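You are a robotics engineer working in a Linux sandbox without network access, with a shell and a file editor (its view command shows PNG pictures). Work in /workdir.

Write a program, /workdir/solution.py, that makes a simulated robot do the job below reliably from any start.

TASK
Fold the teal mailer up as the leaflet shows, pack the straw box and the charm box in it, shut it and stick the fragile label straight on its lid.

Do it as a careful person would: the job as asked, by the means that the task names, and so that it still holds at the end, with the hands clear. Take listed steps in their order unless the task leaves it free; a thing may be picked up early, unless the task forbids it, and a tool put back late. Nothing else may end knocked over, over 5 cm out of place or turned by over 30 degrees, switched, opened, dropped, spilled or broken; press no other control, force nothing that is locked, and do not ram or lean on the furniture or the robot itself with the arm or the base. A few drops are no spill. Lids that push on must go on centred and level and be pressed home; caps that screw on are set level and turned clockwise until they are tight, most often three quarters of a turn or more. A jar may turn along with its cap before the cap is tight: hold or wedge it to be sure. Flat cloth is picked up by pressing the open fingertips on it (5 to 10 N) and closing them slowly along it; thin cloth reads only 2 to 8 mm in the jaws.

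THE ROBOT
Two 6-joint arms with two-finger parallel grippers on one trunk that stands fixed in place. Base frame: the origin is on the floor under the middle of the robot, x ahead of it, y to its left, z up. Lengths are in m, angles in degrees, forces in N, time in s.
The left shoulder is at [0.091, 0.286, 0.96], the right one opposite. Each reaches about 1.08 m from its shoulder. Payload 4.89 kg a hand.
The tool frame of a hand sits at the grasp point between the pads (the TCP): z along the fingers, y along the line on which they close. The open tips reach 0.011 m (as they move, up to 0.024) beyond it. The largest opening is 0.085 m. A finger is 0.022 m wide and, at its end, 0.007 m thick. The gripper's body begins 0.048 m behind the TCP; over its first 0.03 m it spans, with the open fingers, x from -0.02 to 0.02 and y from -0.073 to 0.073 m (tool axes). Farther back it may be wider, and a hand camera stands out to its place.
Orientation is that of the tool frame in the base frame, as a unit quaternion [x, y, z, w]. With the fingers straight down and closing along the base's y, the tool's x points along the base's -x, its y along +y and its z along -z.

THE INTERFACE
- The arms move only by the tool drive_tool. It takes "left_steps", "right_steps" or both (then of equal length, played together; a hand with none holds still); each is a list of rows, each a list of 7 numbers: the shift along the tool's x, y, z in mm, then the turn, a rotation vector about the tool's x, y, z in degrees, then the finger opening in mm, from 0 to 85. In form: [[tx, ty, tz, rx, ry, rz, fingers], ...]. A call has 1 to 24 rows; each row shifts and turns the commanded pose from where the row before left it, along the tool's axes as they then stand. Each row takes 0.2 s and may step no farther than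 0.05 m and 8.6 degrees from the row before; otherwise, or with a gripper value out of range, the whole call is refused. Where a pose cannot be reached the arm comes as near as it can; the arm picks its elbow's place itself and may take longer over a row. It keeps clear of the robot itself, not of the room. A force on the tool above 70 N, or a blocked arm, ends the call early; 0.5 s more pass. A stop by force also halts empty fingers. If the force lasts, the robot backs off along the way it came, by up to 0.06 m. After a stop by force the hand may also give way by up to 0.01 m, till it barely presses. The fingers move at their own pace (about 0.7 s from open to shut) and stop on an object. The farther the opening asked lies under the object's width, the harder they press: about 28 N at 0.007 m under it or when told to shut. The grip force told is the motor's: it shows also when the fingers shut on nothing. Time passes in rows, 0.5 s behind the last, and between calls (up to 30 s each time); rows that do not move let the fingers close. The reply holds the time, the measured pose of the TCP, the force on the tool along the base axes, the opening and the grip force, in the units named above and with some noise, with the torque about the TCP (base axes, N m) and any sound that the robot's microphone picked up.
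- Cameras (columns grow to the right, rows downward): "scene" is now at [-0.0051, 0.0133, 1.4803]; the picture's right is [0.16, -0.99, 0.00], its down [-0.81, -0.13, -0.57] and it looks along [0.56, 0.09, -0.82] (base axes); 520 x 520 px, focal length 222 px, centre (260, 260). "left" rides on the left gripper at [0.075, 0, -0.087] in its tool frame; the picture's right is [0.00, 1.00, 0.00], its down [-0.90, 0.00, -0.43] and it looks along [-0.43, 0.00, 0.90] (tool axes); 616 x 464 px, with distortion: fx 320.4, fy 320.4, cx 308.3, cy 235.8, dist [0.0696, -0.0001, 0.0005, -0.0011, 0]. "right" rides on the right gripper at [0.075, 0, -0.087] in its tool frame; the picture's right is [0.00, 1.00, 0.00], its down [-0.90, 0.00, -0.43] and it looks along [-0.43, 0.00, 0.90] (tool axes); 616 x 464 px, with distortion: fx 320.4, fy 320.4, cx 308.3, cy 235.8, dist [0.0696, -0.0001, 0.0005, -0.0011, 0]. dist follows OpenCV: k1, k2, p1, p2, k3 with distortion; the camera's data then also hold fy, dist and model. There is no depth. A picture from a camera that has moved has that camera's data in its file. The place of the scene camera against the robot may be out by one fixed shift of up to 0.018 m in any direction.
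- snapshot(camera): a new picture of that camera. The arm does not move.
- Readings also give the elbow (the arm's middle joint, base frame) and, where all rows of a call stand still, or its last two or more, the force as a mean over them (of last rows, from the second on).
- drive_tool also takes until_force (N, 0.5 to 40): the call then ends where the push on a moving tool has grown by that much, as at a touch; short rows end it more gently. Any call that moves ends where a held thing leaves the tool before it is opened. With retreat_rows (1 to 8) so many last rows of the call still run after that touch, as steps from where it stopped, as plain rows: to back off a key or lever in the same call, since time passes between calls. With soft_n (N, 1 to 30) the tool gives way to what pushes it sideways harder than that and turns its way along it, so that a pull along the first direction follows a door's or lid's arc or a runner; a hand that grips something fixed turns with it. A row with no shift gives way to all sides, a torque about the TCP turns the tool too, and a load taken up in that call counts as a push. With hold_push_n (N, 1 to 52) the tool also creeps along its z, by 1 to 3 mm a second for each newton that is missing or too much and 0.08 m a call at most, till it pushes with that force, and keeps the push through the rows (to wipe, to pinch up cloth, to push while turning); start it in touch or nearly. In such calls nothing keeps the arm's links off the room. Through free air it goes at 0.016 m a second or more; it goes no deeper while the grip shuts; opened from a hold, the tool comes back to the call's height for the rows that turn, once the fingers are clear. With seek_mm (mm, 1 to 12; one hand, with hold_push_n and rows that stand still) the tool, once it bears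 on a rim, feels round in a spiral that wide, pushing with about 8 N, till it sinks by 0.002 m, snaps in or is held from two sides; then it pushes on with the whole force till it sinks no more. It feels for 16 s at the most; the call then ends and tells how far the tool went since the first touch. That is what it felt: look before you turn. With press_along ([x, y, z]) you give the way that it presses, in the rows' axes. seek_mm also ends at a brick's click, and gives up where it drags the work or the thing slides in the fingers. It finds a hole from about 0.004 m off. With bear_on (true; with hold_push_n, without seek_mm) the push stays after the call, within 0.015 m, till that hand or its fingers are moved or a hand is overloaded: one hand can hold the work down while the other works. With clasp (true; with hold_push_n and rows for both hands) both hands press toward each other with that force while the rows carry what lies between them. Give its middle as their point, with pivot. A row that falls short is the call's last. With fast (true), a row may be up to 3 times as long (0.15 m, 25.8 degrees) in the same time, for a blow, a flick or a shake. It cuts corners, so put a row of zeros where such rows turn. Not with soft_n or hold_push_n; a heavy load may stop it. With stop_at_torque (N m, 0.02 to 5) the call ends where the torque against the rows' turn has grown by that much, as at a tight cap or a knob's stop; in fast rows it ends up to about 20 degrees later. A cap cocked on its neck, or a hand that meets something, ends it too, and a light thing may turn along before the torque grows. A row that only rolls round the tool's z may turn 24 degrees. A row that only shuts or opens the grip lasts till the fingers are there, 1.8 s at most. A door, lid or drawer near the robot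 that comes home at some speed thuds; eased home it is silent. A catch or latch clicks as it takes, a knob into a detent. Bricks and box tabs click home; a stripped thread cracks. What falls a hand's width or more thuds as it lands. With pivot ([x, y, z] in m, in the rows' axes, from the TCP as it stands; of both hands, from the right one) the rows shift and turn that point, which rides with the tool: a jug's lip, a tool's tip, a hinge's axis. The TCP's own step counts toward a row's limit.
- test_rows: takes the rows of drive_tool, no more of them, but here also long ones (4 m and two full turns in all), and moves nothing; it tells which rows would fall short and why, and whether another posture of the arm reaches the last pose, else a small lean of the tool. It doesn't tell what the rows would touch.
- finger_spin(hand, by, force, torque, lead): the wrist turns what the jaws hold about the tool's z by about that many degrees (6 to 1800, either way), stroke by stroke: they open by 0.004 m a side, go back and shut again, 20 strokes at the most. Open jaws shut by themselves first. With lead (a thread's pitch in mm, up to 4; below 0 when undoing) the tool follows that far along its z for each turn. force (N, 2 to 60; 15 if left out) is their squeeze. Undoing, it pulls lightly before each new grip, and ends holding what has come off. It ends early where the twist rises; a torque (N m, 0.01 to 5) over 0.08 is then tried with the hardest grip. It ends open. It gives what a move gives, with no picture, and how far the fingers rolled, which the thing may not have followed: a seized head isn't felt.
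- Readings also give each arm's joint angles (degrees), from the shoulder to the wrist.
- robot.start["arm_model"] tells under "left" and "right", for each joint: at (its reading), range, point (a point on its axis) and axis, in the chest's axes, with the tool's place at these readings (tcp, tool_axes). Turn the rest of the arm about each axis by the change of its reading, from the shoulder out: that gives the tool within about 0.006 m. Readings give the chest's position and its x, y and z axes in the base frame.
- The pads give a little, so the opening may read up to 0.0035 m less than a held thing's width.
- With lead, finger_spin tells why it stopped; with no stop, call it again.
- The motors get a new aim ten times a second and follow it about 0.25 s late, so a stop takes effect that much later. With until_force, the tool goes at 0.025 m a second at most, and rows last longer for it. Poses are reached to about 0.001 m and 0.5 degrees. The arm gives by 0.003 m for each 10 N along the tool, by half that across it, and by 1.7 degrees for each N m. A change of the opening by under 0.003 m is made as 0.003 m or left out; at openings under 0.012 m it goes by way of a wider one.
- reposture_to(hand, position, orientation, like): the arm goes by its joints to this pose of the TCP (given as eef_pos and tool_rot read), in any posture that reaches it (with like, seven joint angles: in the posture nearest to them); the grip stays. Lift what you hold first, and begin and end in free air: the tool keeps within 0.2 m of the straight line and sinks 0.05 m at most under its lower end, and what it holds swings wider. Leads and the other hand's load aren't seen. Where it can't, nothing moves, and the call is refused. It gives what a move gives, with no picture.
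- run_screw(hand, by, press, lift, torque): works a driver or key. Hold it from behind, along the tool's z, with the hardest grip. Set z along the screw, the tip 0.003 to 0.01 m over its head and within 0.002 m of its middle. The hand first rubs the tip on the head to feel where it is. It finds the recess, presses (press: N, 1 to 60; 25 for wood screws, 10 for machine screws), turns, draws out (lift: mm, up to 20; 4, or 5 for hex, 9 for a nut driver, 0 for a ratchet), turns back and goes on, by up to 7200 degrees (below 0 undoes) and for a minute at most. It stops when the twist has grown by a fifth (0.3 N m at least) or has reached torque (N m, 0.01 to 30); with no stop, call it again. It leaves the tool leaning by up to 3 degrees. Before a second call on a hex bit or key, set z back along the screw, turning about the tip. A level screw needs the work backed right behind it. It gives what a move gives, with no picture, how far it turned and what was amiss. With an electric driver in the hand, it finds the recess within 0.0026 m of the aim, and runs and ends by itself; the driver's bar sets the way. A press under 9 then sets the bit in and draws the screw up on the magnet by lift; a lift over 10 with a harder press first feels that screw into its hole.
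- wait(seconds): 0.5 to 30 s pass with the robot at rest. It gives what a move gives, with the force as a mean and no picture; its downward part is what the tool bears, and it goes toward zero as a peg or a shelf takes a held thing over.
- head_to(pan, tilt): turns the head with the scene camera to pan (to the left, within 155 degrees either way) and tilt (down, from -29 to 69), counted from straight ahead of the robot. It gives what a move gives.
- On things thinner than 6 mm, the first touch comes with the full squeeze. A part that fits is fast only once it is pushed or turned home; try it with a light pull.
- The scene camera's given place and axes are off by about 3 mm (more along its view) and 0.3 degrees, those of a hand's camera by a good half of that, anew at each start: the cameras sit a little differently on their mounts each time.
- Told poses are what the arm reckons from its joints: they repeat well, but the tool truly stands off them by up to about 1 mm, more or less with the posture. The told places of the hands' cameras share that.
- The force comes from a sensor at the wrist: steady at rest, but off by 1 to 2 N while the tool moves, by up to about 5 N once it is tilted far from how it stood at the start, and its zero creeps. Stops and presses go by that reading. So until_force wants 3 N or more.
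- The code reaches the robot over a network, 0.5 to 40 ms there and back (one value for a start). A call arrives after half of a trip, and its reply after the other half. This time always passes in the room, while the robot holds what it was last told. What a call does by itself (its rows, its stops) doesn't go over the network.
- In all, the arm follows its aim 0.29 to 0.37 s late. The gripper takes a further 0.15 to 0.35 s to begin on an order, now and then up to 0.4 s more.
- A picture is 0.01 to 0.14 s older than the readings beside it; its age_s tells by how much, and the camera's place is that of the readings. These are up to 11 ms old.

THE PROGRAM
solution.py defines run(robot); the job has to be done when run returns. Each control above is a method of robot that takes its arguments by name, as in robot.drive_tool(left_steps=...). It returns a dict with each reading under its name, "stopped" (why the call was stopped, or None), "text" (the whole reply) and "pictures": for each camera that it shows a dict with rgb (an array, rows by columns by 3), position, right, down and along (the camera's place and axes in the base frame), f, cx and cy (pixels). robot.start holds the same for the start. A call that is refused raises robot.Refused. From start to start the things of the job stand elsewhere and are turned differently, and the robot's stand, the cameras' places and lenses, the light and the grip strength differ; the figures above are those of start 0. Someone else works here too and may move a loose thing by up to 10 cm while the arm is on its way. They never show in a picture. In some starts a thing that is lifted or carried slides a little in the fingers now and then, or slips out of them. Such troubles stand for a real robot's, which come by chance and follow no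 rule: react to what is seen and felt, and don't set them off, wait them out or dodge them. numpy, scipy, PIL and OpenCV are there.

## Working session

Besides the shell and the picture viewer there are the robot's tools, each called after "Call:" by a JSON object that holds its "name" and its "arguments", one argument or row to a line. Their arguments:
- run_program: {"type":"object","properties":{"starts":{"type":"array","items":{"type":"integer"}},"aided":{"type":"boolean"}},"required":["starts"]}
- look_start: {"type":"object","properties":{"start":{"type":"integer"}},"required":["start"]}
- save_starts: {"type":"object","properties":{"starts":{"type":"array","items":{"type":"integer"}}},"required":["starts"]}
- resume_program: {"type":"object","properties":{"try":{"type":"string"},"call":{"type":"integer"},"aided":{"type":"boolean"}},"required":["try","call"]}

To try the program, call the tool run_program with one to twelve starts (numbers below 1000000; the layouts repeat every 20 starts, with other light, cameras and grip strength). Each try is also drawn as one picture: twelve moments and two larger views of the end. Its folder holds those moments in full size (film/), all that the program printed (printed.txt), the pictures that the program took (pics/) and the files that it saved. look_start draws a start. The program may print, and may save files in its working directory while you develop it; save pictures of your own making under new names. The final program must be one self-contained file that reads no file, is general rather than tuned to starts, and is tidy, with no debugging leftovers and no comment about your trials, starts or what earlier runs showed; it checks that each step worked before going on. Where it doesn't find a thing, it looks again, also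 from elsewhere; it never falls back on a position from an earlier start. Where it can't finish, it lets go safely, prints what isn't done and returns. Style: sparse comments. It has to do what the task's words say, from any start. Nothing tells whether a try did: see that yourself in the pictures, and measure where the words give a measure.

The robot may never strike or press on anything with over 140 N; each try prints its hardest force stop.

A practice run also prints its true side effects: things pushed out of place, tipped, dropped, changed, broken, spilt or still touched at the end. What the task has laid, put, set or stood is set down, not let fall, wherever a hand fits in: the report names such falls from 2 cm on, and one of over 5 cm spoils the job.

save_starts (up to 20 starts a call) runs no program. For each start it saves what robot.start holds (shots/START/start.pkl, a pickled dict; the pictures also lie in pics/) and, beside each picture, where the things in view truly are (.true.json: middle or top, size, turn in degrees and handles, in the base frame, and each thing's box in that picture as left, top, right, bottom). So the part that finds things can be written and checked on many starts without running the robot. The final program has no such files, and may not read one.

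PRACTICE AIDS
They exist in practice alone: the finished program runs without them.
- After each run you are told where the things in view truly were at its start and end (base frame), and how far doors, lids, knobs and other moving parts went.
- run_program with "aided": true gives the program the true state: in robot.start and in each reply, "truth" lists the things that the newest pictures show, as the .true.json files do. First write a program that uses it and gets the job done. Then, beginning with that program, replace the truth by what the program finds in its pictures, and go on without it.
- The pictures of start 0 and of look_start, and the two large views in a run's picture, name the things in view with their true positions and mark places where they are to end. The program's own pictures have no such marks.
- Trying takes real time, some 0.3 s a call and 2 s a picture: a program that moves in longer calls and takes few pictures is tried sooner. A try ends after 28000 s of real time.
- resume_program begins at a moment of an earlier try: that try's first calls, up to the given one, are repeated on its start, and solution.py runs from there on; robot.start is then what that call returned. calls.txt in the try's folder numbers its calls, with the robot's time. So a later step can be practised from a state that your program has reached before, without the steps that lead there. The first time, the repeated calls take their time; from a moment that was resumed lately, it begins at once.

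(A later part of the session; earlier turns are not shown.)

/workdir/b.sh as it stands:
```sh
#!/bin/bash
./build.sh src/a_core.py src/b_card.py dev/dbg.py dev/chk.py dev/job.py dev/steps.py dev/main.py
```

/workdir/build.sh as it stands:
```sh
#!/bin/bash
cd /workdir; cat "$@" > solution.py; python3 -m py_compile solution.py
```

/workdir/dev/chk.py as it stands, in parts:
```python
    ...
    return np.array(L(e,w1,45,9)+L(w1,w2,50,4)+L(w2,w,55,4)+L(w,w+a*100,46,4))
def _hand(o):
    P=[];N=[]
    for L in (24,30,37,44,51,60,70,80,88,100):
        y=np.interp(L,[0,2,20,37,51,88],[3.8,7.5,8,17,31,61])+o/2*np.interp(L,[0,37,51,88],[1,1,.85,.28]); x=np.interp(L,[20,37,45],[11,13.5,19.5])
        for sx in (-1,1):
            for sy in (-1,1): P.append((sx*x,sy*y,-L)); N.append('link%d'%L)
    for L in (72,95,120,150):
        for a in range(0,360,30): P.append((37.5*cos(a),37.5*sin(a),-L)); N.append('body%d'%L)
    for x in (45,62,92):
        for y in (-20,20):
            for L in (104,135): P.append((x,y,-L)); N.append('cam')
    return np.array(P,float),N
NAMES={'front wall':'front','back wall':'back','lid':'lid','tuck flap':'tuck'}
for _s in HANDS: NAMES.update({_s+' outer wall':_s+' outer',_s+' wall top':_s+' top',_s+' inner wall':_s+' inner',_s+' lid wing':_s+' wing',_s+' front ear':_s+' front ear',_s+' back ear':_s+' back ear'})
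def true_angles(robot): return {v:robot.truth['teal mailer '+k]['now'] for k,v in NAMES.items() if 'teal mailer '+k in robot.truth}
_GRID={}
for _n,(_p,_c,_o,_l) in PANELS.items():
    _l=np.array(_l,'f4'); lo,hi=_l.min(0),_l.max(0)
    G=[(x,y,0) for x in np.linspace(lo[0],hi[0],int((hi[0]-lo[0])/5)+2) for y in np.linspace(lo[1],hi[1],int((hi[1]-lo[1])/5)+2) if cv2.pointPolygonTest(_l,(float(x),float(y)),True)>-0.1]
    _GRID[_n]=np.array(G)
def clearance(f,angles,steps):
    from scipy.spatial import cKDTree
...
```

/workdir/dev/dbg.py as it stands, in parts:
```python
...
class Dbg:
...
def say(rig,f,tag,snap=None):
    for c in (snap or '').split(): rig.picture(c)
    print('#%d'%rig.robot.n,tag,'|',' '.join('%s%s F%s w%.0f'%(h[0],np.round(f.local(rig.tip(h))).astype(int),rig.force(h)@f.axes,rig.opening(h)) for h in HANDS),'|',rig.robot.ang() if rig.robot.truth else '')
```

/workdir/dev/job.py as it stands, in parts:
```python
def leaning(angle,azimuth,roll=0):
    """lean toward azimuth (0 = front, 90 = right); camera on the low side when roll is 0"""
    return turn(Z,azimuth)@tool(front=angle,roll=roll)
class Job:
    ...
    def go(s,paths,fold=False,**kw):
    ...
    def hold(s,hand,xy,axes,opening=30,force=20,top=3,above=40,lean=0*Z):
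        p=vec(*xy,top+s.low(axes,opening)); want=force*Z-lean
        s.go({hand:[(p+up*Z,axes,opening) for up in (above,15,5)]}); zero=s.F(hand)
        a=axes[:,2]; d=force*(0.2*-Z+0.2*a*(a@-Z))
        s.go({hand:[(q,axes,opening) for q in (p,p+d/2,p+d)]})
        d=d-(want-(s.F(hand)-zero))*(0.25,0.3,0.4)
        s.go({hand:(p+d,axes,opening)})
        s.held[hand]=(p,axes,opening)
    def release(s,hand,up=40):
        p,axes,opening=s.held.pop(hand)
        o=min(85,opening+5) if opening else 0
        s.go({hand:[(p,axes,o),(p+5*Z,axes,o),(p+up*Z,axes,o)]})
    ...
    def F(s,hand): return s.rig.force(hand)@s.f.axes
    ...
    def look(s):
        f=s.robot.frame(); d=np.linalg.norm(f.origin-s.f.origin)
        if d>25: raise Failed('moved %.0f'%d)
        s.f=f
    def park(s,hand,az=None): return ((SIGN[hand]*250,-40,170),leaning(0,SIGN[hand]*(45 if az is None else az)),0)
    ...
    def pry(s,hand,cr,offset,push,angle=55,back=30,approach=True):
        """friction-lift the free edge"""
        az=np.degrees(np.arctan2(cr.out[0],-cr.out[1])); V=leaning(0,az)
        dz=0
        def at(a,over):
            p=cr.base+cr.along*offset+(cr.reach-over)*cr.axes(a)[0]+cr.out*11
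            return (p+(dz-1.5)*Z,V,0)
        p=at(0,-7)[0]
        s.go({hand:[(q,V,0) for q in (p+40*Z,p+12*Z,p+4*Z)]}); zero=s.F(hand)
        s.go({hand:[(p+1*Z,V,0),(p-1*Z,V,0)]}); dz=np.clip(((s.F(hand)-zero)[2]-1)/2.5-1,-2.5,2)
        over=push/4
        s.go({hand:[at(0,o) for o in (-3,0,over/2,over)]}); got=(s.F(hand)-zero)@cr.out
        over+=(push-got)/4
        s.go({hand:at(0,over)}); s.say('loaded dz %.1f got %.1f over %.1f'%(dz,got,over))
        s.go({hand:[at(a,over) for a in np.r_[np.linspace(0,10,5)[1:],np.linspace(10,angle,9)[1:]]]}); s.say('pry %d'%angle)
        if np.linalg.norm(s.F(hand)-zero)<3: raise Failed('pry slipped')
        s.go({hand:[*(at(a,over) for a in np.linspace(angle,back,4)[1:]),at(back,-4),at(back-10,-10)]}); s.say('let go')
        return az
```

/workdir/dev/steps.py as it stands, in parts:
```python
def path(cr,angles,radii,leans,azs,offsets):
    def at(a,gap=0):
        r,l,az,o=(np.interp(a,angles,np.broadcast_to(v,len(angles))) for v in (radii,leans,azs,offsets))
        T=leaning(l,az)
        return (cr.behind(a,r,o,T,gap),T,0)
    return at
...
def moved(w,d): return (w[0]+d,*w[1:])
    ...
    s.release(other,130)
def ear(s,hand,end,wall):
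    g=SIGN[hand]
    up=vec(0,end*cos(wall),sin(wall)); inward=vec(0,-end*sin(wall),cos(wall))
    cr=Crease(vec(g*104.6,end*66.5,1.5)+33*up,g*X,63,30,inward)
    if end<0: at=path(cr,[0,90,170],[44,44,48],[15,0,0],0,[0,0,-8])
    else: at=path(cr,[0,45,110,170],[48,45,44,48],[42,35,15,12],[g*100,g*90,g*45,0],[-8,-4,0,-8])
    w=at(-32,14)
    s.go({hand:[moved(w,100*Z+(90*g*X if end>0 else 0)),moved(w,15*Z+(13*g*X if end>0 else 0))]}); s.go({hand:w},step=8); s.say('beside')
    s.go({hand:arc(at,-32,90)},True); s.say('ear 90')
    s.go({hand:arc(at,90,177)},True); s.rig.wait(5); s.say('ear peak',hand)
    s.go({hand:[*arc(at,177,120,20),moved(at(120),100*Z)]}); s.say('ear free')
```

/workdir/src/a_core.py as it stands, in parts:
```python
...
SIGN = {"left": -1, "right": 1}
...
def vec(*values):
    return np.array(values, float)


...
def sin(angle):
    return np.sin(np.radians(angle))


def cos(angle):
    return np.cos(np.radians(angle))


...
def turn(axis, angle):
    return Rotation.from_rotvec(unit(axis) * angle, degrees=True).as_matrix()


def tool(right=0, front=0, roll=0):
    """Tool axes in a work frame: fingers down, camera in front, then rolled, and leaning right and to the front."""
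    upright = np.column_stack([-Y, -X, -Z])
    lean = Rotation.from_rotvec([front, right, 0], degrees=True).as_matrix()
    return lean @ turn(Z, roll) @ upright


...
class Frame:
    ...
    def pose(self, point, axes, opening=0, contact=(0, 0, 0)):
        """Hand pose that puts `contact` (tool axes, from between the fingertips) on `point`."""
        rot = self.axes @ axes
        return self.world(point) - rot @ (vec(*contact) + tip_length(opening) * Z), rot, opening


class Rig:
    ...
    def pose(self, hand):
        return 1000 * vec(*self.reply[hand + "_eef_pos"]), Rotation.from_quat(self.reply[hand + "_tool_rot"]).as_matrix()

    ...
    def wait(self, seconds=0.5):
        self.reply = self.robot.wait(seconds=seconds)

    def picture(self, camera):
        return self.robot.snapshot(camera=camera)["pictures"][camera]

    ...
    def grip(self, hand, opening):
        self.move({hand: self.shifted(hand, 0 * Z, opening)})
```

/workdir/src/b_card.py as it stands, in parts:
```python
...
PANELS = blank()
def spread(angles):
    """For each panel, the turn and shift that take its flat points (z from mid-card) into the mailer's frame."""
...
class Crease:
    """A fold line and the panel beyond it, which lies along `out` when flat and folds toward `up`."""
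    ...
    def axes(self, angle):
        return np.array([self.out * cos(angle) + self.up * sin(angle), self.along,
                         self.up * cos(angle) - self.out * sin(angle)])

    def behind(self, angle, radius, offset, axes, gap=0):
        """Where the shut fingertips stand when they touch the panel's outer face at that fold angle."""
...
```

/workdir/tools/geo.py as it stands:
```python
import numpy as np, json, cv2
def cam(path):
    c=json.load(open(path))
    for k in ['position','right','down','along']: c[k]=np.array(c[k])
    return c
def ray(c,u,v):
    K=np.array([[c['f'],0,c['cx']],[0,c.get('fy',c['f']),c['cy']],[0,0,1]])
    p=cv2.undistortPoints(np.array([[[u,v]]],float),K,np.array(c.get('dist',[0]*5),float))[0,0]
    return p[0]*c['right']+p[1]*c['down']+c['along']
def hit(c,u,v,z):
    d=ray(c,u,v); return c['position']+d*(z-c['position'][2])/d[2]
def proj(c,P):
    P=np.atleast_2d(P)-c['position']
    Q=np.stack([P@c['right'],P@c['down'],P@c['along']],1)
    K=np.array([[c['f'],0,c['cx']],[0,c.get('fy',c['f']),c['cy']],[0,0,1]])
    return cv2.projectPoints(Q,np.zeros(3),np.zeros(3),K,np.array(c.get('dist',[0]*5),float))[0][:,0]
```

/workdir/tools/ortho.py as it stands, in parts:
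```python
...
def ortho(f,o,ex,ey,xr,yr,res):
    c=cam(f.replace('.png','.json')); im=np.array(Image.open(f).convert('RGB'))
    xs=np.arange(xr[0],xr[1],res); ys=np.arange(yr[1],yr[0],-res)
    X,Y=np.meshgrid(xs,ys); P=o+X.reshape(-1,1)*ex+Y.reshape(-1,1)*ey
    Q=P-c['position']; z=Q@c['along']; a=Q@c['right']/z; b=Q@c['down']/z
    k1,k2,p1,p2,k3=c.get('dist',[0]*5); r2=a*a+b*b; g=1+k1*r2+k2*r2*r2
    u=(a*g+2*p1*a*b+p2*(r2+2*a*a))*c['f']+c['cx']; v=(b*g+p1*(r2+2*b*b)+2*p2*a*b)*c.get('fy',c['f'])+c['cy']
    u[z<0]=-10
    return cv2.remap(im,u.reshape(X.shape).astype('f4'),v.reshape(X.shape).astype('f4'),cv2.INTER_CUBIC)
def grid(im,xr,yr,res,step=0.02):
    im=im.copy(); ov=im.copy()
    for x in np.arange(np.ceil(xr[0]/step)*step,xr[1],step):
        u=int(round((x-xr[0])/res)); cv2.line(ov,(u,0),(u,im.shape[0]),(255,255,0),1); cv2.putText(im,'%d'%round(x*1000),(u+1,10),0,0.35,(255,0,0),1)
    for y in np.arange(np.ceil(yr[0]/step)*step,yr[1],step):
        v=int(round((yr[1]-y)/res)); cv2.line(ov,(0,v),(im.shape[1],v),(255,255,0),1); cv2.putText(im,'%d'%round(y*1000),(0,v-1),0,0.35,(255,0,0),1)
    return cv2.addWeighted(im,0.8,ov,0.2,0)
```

View /workdir/view/a.png

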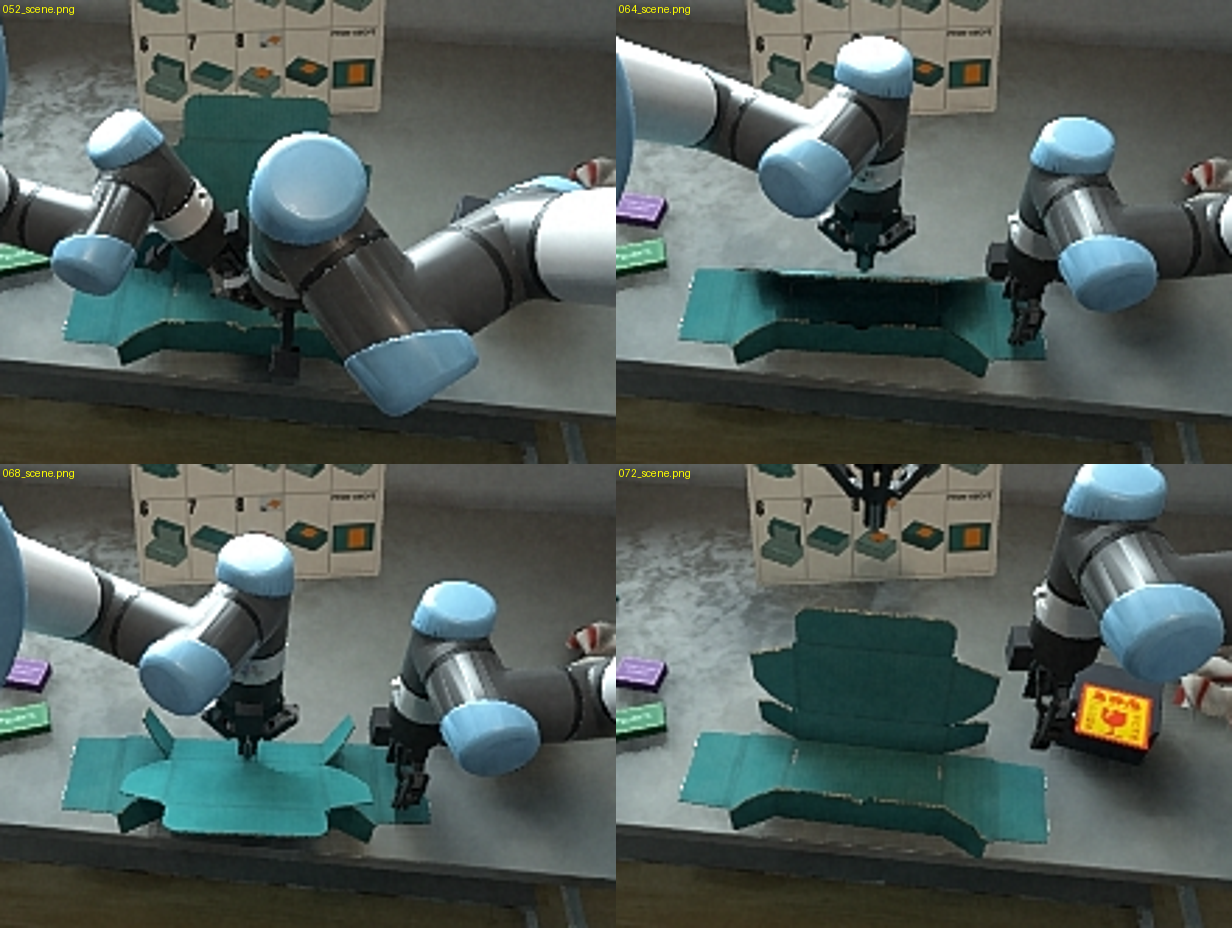

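```bash
cd /workdir && cat > dev/main.py <<'E'
def run(robot):
    robot=Dbg(robot); j=Job(robot)
    j.go({'left':[((-100,100,320),leaning(0,-90),0),((-150,-80,300),leaning(40,-90),0),((-10,-90,330),leaning(65,-90),0)],'right':[((170,-90,230),leaning(0,0),0)]*3})
    for az,o in ((0,0),(90,0),(90,85),(-90,40)):
        j.go({'right':((170,-90,230),leaning(0,az),o)}); j.rig.wait(1); j.rig.picture('left'); print(j.rig.pose('right'))
    j.go({'left':j.park('left'),'right':j.park('right')})
    fw=bw=90
    j.go({'left':((-25,-5,130),leaning(15,-90),30)})
    j.hold('left',(-25,-5),leaning(15,-90),30)
    ear(j,'right',-1,fw); ear(j,'right',1,bw); j.go({'right':j.park('right')})
    j.release('left',120); j.go({'left':j.park('left')})
    H=leaning(15,90)
    j.go({'right':((20,-5,130),H,30)}); j.look()
    j.hold('right',(18,-5),H,30)
    ear(j,'left',-1,fw-4); ear(j,'left',1,bw-4); j.go({'left':j.park('left')}); j.say('end','scene')
E
sed -i 's/w=at(-32,14)/w=at(-35,12)/; s/arc(at,-32,90)/arc(at,-35,90)/' dev/steps.py; ./b.sh; tail -2 runs/025_start10/calls.txt
```

```text
53 121.8 s drive_tool
54 121.8 s snapshot
```

Call:
{"name": "resume_program", "arguments": {
  "try": "025_start10",
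  "call": 54,
  "aided": true
}}

```text
start 10: the program crashed; ended at 175 s after 27 calls; force stops 1, the hardest at 70 N; side effects: order label is still touched; order box is still touched; picture: runs/026_start10/film.png
truly, at the start (base frame, m): teal mailer middle [0.615, 0.034, 0.741], turned -86.0 degrees; straw box middle [0.575, 0.396, 0.749], turned -69.0 degrees; teal mailer inside top [0.619, 0.034, 0.743], turned -86.0 degrees; charm box middle [0.681, 0.387, 0.75], turned -96.0 degrees; fragile label middle [0.612, -0.296, 0.815], turned -103.0 degrees; teal mailer right front ear middle [0.528, -0.108, 0.741], turned to -0.0 degrees (shut 90.0, open 0.0); teal mailer right wall top middle [0.629, -0.142, 0.741], turned to 0.0 degrees (shut 90.0, open 0.0); teal mailer right outer wall middle [0.626, -0.107, 0.741], turned to 0.0 degrees (shut 90.0, open 0.0); teal mailer right inner wall middle [0.631, -0.178, 0.741], turned to 0.0 degrees (shut 90.0, open 0.0); label feeder middle [0.649, -0.305, 0.777], turned -103.0 degrees; teal mailer front wall middle [0.517, 0.026, 0.741], turned to 0.0 degrees (shut 90.0, open 0.0); teal mailer right back ear middle [0.723, -0.093, 0.741], turned to 0.0 degrees (shut 90.0, open 0.0); teal mailer left front ear middle [0.507, 0.161, 0.741], turned to -0.0 degrees (shut 90.0, open 0.0); teal mailer left inner wall middle [0.599, 0.246, 0.741], turned to 0.0 degrees (shut 90.0, open 0.0); teal mailer left wall top middle [0.602, 0.21, 0.741], turned to 0.0 degrees (shut 90.0, open 0.0); teal mailer left outer wall middle [0.604, 0.175, 0.741], turned to 0.0 degrees (shut 90.0, open 0.0)
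truly, at the end (base frame, m): teal mailer middle [0.518, 0.029, 0.741], turned -91.0 degrees; straw box middle [0.575, 0.396, 0.749], turned -69.0 degrees; teal mailer inside top [0.522, 0.029, 0.743], turned -91.0 degrees; charm box middle [0.681, 0.387, 0.75], turned -96.0 degrees; fragile label middle [0.612, -0.296, 0.815], turned -103.0 degrees; teal mailer right back ear middle [0.596, -0.104, 0.772], turned to -25.4 degrees (shut 90.0, open 0.0); teal mailer front wall middle [0.446, 0.03, 0.773], turned to 80.6 degrees (shut 90.0, open 0.0); teal mailer back wall middle [0.585, 0.028, 0.774], turned to 88.8 degrees (shut 90.0, open 0.0); teal mailer right lid wing middle [0.584, -0.094, 0.873], turned to 0.7 degrees (shut 90.0, open 0.0); teal mailer left outer wall middle [0.52, 0.17, 0.742], turned to 0.2 degrees (shut 90.0, open 0.0); teal mailer left front ear middle [0.433, 0.161, 0.77], turned to -30.1 degrees (shut 90.0, open 0.0); teal mailer lid middle [0.586, 0.028, 0.871], turned to 1.1 degrees (shut 90.0, open 0.0); teal mailer right wall top middle [0.515, -0.148, 0.742], turned to 0.2 degrees (shut 90.0, open 0.0); teal mailer right front ear middle [0.474, -0.07, 0.777], turned to 101.2 degrees (shut 90.0, open 0.0); teal mailer right outer wall middle [0.516, -0.112, 0.742], turned to 0.0 degrees (shut 90.0, open 0.0); teal mailer right inner wall middle [0.515, -0.183, 0.742], turned to 0.5 degrees (shut 90.0, open 0.0)
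truly, parts that move: teal mailer right front ear turns from 90 (shut) to 0 (open) degrees: -0 at the start, -57.7 to 172 on the way, 101.2 at the end; teal mailer right wall top turns from 90 (shut) to 0 (open) degrees: 0 at the start, -0.6 to 0.2 on the way, 0.2 at the end; teal mailer right outer wall turns from 90 (shut) to 0 (open) degrees: 0 at the start, -1 to 2.3 on the way, 0 at the end; teal mailer right inner wall turns from 90 (shut) to 0 (open) degrees: 0 at the start, 0 to 0.9 on the way, 0.5 at the end; teal mailer front wall turns from 90 (shut) to 0 (open) degrees: 0 at the start, 0 to 154.8 on the way, 80.6 at the end; teal mailer right back ear turns from 90 (shut) to 0 (open) degrees: 0 at the start, -54.8 to 0.1 on the way, -25.4 at the end; teal mailer left front ear turns from 90 (shut) to 0 (open) degrees: -0 at the start, -57.7 to -0 on the way, -30.1 at the end; teal mailer left inner wall turns from 90 (shut) to 0 (open) degrees: 0 at the start, 0 to 0 on the way, -0 at the end
421.4, -139.5,  993.4]), array([[-0., -1.,  0.],
       [-1.,  0., -0.],
       [ 0., -0., -1.]]))
(array([ 421.5, -139.4,  980.1]), array([[-0., -1.,  0.],
       [-1.,  0., -0.],
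       [ 0., -0., -1.]]))
(array([ 421.6, -139.7,  991.5]), array([[ 0.,  1.,  0.],
       [ 1., -0., -0.],
       [-0.,  0., -1.]]))
   near 15 left (-1, 'link88', 'tuck', 25, 30)
   near 16 left (1, 'link88', 'tuck', 0, 18)
   near 17 left (3, 'link80', 'front', 3, 4)
   near 18 left (2, 'link80', 'front', 1, 2)
#20 beside | l[-26  -4   4] F[-1.4 -1.4 18.7] w31 r[ 126 -113   35] F[-0.3  0.4  1.9] w0 | [516, 28, 741] -92 t0 bw=90 fw=90 lbe=-26 lfe=-30 l=1 rfe=-30
#21 ear 90 | l[-27  -3   4] F[-3.2  1.6 17.3] w31 r[114 -22  34] F[ 1.5  0.  -0.8] w0 | [520, 29, 741] -90 t0 bw=89 fw=92 lfe=-30 l=1 rbe=-25 rfe=99
#24 ear peak | l[-27  -4   4] F[-2.7 -0.8 18.6] w31 r[ 58 -49  27] F[2.5 5.6 0.7] w0 | [518, 29, 741] -91 t0 bw=89 fw=80 lbe=-26 lfe=-30 l=1 rbe=-25 rfe=172
   near 25 right (3, 'link24', 'right front ear', 0, 22)
#25 ear free | l[-27  -4   4] F[-2.8 -0.7 18.2] w31 r[ 94 -20 131] F[-0.   0.3 -1.2] w0 | [518, 29, 741] -91 t0 bw=89 fw=81 lbe=-26 lfe=-30 l=1 rfe=101 tf=1
   >> 26 stopped in row 17 (right hand): the force on the tool passed its limit at 70 N (the readings are from after the stop); the commanded pose is now the measured one
   STOP 26 stopped in row 17 (right hand): the force on the tool passed its limit at 70 N (the readings are from after the stop); the commanded pose is now the m
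#27 !! not done | l[-27  -4   5] F[-0.8  0.2  3.4] w30 r[152 119  52] F[0.5 2.2 5. ] w8 | [518, 29, 741] -91 t0 bw=89 fw=81 lfe=-30 l=1 rbe=-25 rfe=101
Traceback (most recent call last):
  File "solution.py", line 450, in run
    ear(j,'right',-1,fw); ear(j,'right',1,bw); j.go({'right':j.park('right')})
                          ~~~^^^^^^^^^^^^^^^^
  File "solution.py", line 437, in ear
    s.go({hand:[moved(w,100*Z+(90*g*X if end>0 else 0)),moved(w,15*Z+(13*g*X if end>0 else 0))]}); s.go({hand:w},step=8); s.say('beside')
    ~~~~^^^^^^^^^^^^^^^^^^^^^^^^^^^^^^^^^^^^^^^^^^^^^^^^^^^^^^^^^^^^^^^^^^^^^^^^^^^^^^^^^^^^^^^^^
  File "solution.py", line 313, in go
    s.say('!! not done','scene'); raise Failed()
                                  ^^^^^^^^^^^^^^
<run_path>.Failed
```

```bash
cd /workdir && ls runs/026_start10/pics/*left.png; grep -A2 "^(array" runs/026_start10/printed.txt | head -12; cat > /tmp/h.py <<'E'
import sys,glob; sys.path.insert(0,'tools')
from ortho import *
fs=sorted(glob.glob('runs/026_start10/pics/*left.png'))[1:5]
tip=np.array([421.5,-139.5,970])/1000
ims=[]
for f in fs:
    c=cam(f.replace('.png','.json'))
    xr=(-0.12,0.12); yr=(-0.02,0.25)
    ex=np.array([-1.,0,0])
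    im=ortho(f,tip,ex,np.array([0,0,1.]),xr,yr,0.0006)
    im=np.clip(255*(im/255.)**0.6,0,255).astype('u1')
    ims.append(grid(im,xr,yr,0.0006)); print(c['position'])
Image.fromarray(np.vstack([np.hstack(ims[:2]),np.hstack(ims[2:])])).save('view/a.png')
E
python3 /tmp/h.py
```

```text
runs/026_start10/pics/078_left.png
runs/026_start10/pics/081_left.png
runs/026_start10/pics/085_left.png
runs/026_start10/pics/088_left.png
(array([ 421.4, -139.4,  993.5]), array([[-1.,  0.,  0.],
       [ 0.,  1., -0.],
       [-0., -0., -1.]]))
(array([ 421.4, -139.5,  993.4]), array([[-0., -1.,  0.],
       [-1.,  0., -0.],
       [ 0., -0., -1.]]))
(array([ 421.5, -139.4,  980.1]), array([[-0., -1.,  0.],
       [-1.,  0., -0.],
       [ 0., -0., -1.]]))
(array([ 421.6, -139.7,  991.5]), array([[ 0.,  1.,  0.],
       [ 1., -0., -0.],
       [-0.,  0., -1.]]))
[0.431  0.1749 1.0494]
[0.431  0.1749 1.0494]
[0.431  0.1749 1.0494]Traceback (most recent call last):
  File "/tmp/h.py", line 13, in <module>
    Image.fromarray(np.vstack([np.hstack(ims[:2]),np.hstack(ims[2:])])).save('view/a.png')
                    ~~~~~~~~~^^^^^^^^^^^^^^^^^^^^^^^^^^^^^^^^^^^^^^^^^
    return _nx.concatenate(arrs, 0, dtype=dtype, casting=casting)
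           ~~~~~~~~~~~~~~~^^^^^^^^^^^^^^^^^^^^^^^^^^^^^^^^^^^^^^^
ValueError: all the input array dimensions except for the concatenation axis must match exactly, but along dimension 1, the array at index 0 has size 800 and the array at index 1 has size 400
```

View /workdir/view/a.png

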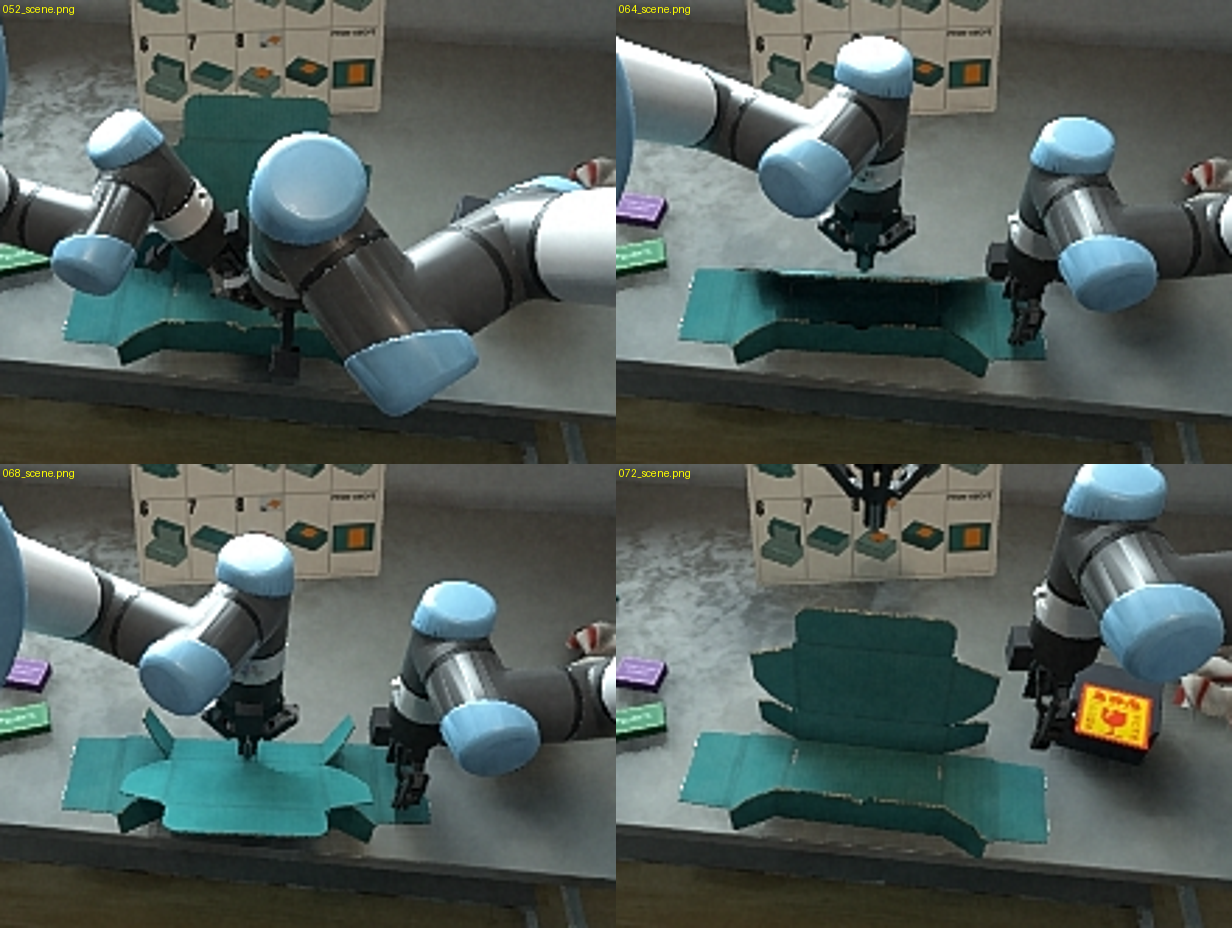

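```bash
cd /workdir && sed -i 's/\[1:5\]/[:4]/' /tmp/h.py && python3 /tmp/h.py
```

```text
[0.4311 0.1748 1.0494]
[0.431  0.1749 1.0494]
[0.431  0.1749 1.0494]
[0.431  0.1749 1.0494]
```

View /workdir/view/a.png

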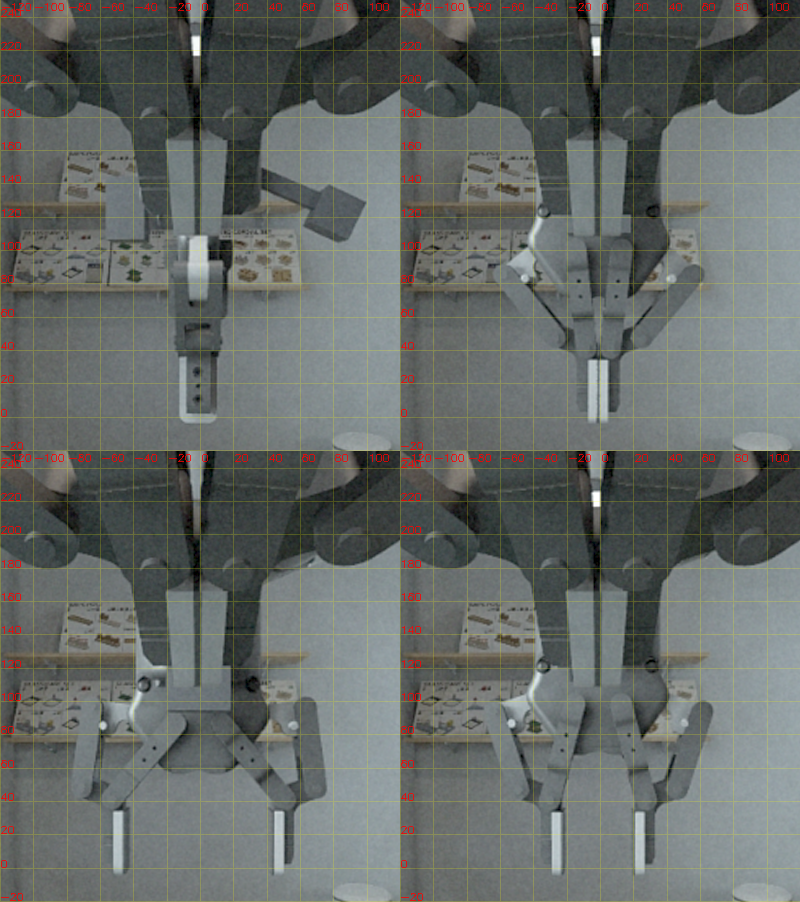

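```bash
cd /workdir
python3 - <<'E'
s=open('/workdir/dev/chk.py').read()
a=s.index('def _hand(o):'); b=s.index('NAMES={')
s=s[:a]+'''_HC={}
def _hand(o):
    o=int(round(o/5)*5)
    if o in _HC: return _HC[o]
    P=[];N=[]
    Ls=(24,30,36,42,48,54,60,66,72,78,84,90,96,102,112,122)
    prof=[np.interp(Ls,*p) for p in (([22,30,42,47,84,90,100],[7.5,11,20,26,62,62,40]),([30,45,95,100,105],[29,47,68,66,40]),([33,43,98,104],[54,75,75,40]))]
    for k,L in enumerate(Ls):
        y=np.interp(o,[0,40,85],[p[k] for p in prof]); x=np.interp(L,[36,42,60,72,100,122],[11,14,15,20,22,30])
        inner=0 if L>np.interp(o,[0,85],[70,57]) else o/2
        for sx in (-1,1):
            for yy in np.linspace(inner,y,int((y-inner)/9)+2):
                for sy in (-1,1): P.append((sx*(x if yy<40 else 14),sy*yy,-L)); N.append('link%d'%L)
    for L in range(122,200,9):
        for a in range(0,360,15): P.append((38*cos(a),38*sin(a),-L)); N.append('body%d'%L)
    for y in (-16,-8,0,8,16):
        for x,L in ((66,117),(76,111),(87,105),(94,116),(100,128),(90,134),(79,140),(50,135)): P.append((x,y,-L)); N.append('cam')
        for x,L in ((-35,106),(-45,106),(-55,106),(-55,117),(-55,128),(-55,139),(-55,150)): P.append((x,y,-L)); N.append('plug')
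    _HC[o]=np.array(P,float),N
    return _HC[o]
'''+s[b:]
open('/workdir/dev/chk.py','w').write(s)
E
cat > tools/off.py <<'E'
for _f in ('src/a_core.py','src/b_card.py','dev/chk.py'): exec(open('/workdir/'+_f).read())
from scipy.spatial import cKDTree
np.set_printoptions(suppress=True,precision=1,linewidth=200)
def leaning(angle,azimuth,roll=0): return turn(Z,azimuth)@tool(front=angle,roll=roll)
def cloud(angles,skip=()):
    S=spread(angles); ns=[n for n in PANELS if n not in skip]
    return cKDTree(np.vstack([_GRID[n]@S[n][0].T+S[n][1] for n in ns])),[n for n in ns for _ in _GRID[n]]
def handpts(tip,T,o=0): P,N=_hand(o); return tip+P@T.T,N
def boxdist(W,lo,hi): return np.linalg.norm(np.maximum(np.maximum(vec(*lo)-W,W-vec(*hi)),0),axis=1)
E
cat > /tmp/e.py <<'E'
exec(open('tools/off.py').read())
cr=Crease(vec(104.8,66.5,1.5),X,63,70,-Y)
for th,h in [(-40,16),(-20,16),(0,16),(20,16),(45,18),(70,24),(90,28),(120,28),(150,26),(172,24)]:
    C,names=cloud({'front':88,'back':90,'right back ear':max(th,-26),'right front ear':95},skip=('right back ear',))
    res=[]
    for r in (50,56):
      for l in range(0,50,5):
        for az in range(0,111,15):
            for roll in (-90,-60,-30,0,30,60,90):
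                T=leaning(l,az,roll)
                tip=cr.behind(th,r,h,T)
                W,N=handpts(tip,T)
                d,ix=C.query(W); k=d.argmin()
                fd=boxdist(W,(272,45,0),(500,300,80)).min()
                # signed distance of hand points to the pushed ear (should stay behind it)
                q=(W-cr.base)@cr.axes(th).T; on=(q[:,0]<63)&(q[:,0]>0)&(q[:,1]<np.interp(q[:,0],[0,38,63],[63,61,47]))
                e=-q[on,2].max()-1.5 if on.any() else 99
                res.append((round(min(d[k]-1.5,fd,W[:,2].min(),e+12)),r,l,az,roll,N[k],names[ix[k]],round(fd),round(e)))
    res.sort(key=lambda t:(-t[0],t[2])); print(th)
    for t in res[:4]: print('   ',t)
    print('    roll0',[t for t in res if t[4]==0][:2])
E
python3 /tmp/e.py
```

```text
-40
    (17, 56, 35, 105, 60, 'plug', 'right wing', 34, 5)
    (17, 56, 45, 105, 60, 'plug', 'right wing', 17, 10)
    (16, 56, 40, 105, 60, 'plug', 'right wing', 28, 4)
    (15, 50, 35, 90, -90, 'link122', 'right wing', 43, 3)
    roll0 [(14, 56, 20, 105, 0, 'link112', 'right wing', 15, 2), (11, 50, 20, 105, 0, 'link90', 'right wing', 18, -1)]
-20
    (17, 56, 35, 105, 60, 'plug', 'right wing', 17, 8)
    (16, 56, 30, 105, 60, 'plug', 'right wing', 21, 4)
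    (16, 50, 35, 105, 60, 'plug', 'right wing', 23, 4)
    (16, 50, 40, 105, 60, 'plug', 'right wing', 17, 4)
    roll0 [(6, 56, 20, 90, 0, 'plug', 'right wing', 6, -2), (6, 56, 20, 105, 0, 'plug', 'right wing', 6, -3)]
0
    (17, 50, 30, 105, 60, 'link90', 'right wing', 18, 5)
    (16, 56, 25, 90, 60, 'link96', 'right wing', 17, 4)
    (16, 56, 25, 105, 60, 'link90', 'right wing', 16, 7)
    (14, 50, 25, 105, 60, 'link96', 'right wing', 22, 5)
    roll0 [(11, 56, 35, 60, 0, 'plug', 'right wing', 11, -1), (10, 56, 40, 60, 0, 'plug', 'right wing', 13, -2)]
20
    (20, 56, 45, 30, -30, 'link24', 'right inner', 20, 15)
    (19, 56, 45, 45, -60, 'link24', 'right inner', 19, 99)
    (18, 56, 30, 45, -30, 'plug', 'right wing', 18, 12)
    (18, 50, 35, 75, -30, 'plug', 'right wing', 18, 8)
    roll0 [(14, 56, 35, 30, 0, 'plug', 'right wing', 24, 2), (14, 56, 45, 60, 0, 'link24', 'right top', 14, 99)]
45
    (31, 56, 30, 45, -60, 'link24', 'right outer', 45, 19)
    (29, 56, 35, 30, -60, 'link24', 'right outer', 59, 20)
    (29, 56, 35, 45, -60, 'link24', 'right outer', 46, 19)
    (28, 50, 30, 60, -60, 'link84', 'right wing', 28, 17)
    roll0 [(28, 56, 40, 45, 0, 'link24', 'right outer', 33, 99), (26, 56, 45, 45, 0, 'link24', 'right outer', 32, 99)]
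70
    (36, 56, 40, 45, -90, 'link24', 'right outer', 62, 26)
    (36, 56, 40, 60, -90, 'link24', 'right outer', 46, 26)
    (35, 56, 35, 45, -90, 'link84', 'right wing', 64, 25)
    (35, 56, 35, 45, 90, 'link84', 'right wing', 36, 25)
    roll0 [(33, 56, 40, 60, 0, 'link24', 'right outer', 47, 21), (33, 56, 40, 75, 0, 'link24', 'right outer', 43, 21)]
90
    (26, 50, 45, 75, -30, 'plug', 'right wing', 55, 19)
    (25, 50, 45, 60, -30, 'link24', 'right front ear', 63, 19)
    (24, 56, 40, 75, -30, 'link24', 'right front ear', 58, 18)
    (24, 50, 45, 75, 0, 'link24', 'right front ear', 52, 17)
    roll0 [(24, 50, 45, 75, 0, 'link24', 'right front ear', 52, 17), (23, 50, 40, 75, 0, 'link24', 'right front ear', 52, 18)]
120
    (12, 50, 45, 75, 0, 'link30', 'right front ear', 58, 15)
    (11, 56, 10, 0, -30, 'link42', 'right front ear', 145, 1)
    (11, 56, 10, 15, -60, 'link84', 'lid', 148, 2)
    (11, 50, 45, 90, 90, 'link24', 'right front ear', 60, 13)
    roll0 [(12, 50, 45, 75, 0, 'link30', 'right front ear', 58, 15), (9, 50, 40, 75, 0, 'link90', 'right wing', 59, 14)]
150
    (23, 56, 25, 0, 30, 'link42', 'right front ear', 156, 29)
    (21, 56, 20, 0, 30, 'plug', 'lid', 155, 28)
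    (21, 50, 25, 0, 30, 'link42', 'right front ear', 151, 9)
    (21, 56, 25, 15, 30, 'link84', 'front', 151, 28)
    roll0 [(20, 56, 20, 0, 0, 'link48', 'right front ear', 154, 14), (19, 56, 20, 15, 0, 'plug', 'lid', 146, 11)]
172
    (16, 56, 40, 0, -90, 'link90', 'front', 177, 13)
    (16, 56, 40, 0, 90, 'link90', 'front', 146, 13)
    (15, 50, 35, 0, 60, 'link90', 'front', 155, 12)
    (14, 56, 25, 0, -30, 'plug', 'lid', 169, 13)
    roll0 [(13, 56, 25, 0, 0, 'plug', 'lid', 163, 11), (12, 50, 25, 0, 0, 'plug', 'lid', 157, 11)]
```

```bash
cd /workdir && python3 - <<'E'
s=open('/workdir/dev/steps.py').read()
a=s.index('def ear(s')
s=s[:a]+'''def keyed(keys,step):
    """rows of parameters, filled in so that no parameter moves more than its step"""
    keys=np.array(keys,float); out=[keys[0]]
    for a,b in zip(keys,keys[1:]):
        out+=list(np.linspace(a,b,int(np.ceil((abs(b-a)/step).max()))+1)[1:])
    return out
def pinch_front(s,hand):
    g=SIGN[hand]; T=turn(X,2)@leaning(25,g*90); p=vec(g*45,-67.7,38)
    s.go({hand:[(p+110*Z,T,40),(p+45*Z,T,40),(p+10*Z,T,40),(p,T,40)]}); zero=s.F(hand)
    s.go({hand:(p,T,0)},True); s.rig.grip(hand,0); s.say('pinched')
    s.go({hand:[(p-2*Z,T,0),(p-4*Z,T,0)]},True); s.say('pressed')
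    s.held[hand]=(p,T,0)
def unpinch(s,hand):
    p,T,_=s.held.pop(hand)
    s.go({hand:(p,T,0)},True); s.rig.grip(hand,30); s.go({hand:[(p+20*Z,T,30),(p+110*Z,T,30),s.park(hand)]})
def ear(s,hand,end):
    g=SIGN[hand]
    cr=Crease(vec(g*104.8,end*66.5,1.5),g*X,63,70,-end*Y)
    def at(a,r,h,l,f,gap=0):
        T=tool(right=g*l,front=f); return (cr.behind(a,r,h,T,gap),T,0)
    if end<0: keys=[(-42,46,30,0,10),(0,46,30,0,10),(90,46,32,0,0),(163,50,30,0,0)]
    else: keys=[(-42,52,16,35,0),(0,52,15,35,0),(30,52,16,30,10),(90,48,26,15,15),(125,50,24,5,18),(168,52,14,0,20)]
    W=[at(*k) for k in keyed(keys,(10,9,9,7,7))]
    w=at(*keys[0],gap=6)
    if end<0: s.go({hand:[moved(w,110*Z),moved(w,15*Z),w]})
    else: s.go({hand:[((g*235,0,120),w[1],0),moved(w,g*65*X+70*Z),moved(w,g*20*X+20*Z),w]})
    s.say('beside')
    s.go({hand:W[:7]},True); s.say('ear 20')
    s.go({hand:W[7:]},True); s.rig.wait(5); s.say('ear peak')
    s.go({hand:[*W[-2:-7:-2],moved(W[-6],50*Z),moved(W[-6],100*Z-end*20*Y)]},True); s.say('ear free',hand)
def side_lift(s,hand):
    g=SIGN[hand]
    cr=Crease((g*108.3,0,1.5),g*X,135.2,61)
    s.pry(hand,cr,-53,9,angle=38,back=18)
    s.go({hand:s.park(hand)}); s.say('pried')
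def side_roll(s,hand):
    g=SIGN[hand]; y=-5
    cr=Crease((g*108.3,0,1.5),g*X,135.2,61)
    def up(a,r,gap=0):
        T=tool(right=g*45); return (cr.behind(a,r,y,T,gap),T,0)
    def over(t):
        l=min(45,(180-t)/2); T=tool(right=g*l)
        base,r=(108.3,50) if t<=90 else (101.6,43.3)
        u,n=vec(-sin(t),cos(t)),vec(cos(t),sin(t))
        P=vec(base,66.5)+r*u+1.5*n
        across,back=vec(cos(l),-sin(l)),vec(sin(l),cos(l))
        o=max(9.7,(109.8-P[0])/cos(l)) if t>=90 else 73
        P=P-min(0,*(c@n for c in (-3.8*across,-7.5*across+2*back)))*n
        c=P+o/2*across
        return (vec(g*c[0],y,c[1]),T,o)
    w=up(12,122,2)
    s.go({hand:[moved(w,g*45*X+80*Z),moved(w,g*35*X+5*Z),w]}); s.say('under')
    s.go({hand:[up(a,r) for a,r in keyed([(12,122),(45,120),(90,115)],(6,9))]},True); s.say('outer up')
    s.go({hand:over(0)},True,step=6); s.say('opened')
    s.go({hand:[over(t) for t in np.linspace(0,90,13)[1:]]},True); s.say('top 90',hand)
    s.go({hand:[over(t) for t in np.linspace(90,150,13)[1:]]},True); s.say('top 150',hand)
    s.go({hand:[over(t) for t in np.linspace(150,180,9)[1:]]},True); s.say('top 180')
    s.rig.grip(hand,0); s.rig.wait(2); s.say('squeezed',hand)
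    s.rig.grip(hand,35); s.say('let go')
    s.go({hand:(over(180)[0]+100*Z,tool(),35)}); s.say('done',hand+' scene')
'''
open('/workdir/dev/steps.py','w').write(s)
s=open('/workdir/dev/job.py').read()
s=s.replace("s.say('pry %d'%angle)","s.rig.wait(3); s.say('pry %d'%angle)")
s=s.replace("[at(0,o) for o in (-3,0,over/2,over)]}","[at(0,o) for o in (-3,0,over/2,over)]},True").replace("[1:]]]}); s.rig.wait","[1:]]]},True); s.rig.wait").replace("at(back-10,-10)]}","at(back-3,-14)]},True")
open('/workdir/dev/job.py','w').write(s)
E
cat > dev/main.py <<'E'
def run(robot):
    robot=Dbg(robot); j=Job(robot)
    j.go({'left':[((-120,100,320),leaning(0,-120),0),((-220,0,300),leaning(0,-90),0),j.park('left')],'right':[j.park('right')]*3})
    pinch_front(j,'left'); j.look()
    ear(j,'right',-1); ear(j,'right',1); j.go({'right':j.park('right')})
    unpinch(j,'left'); j.look(); pinch_front(j,'right'); j.look()
    ear(j,'left',-1); ear(j,'left',1); j.go({'left':j.park('left')}); j.look(); j.say('ears','scene')
    side_lift(j,'left'); j.look()
    side_roll(j,'left')
E
./b.sh
```

```text
(no output)
```

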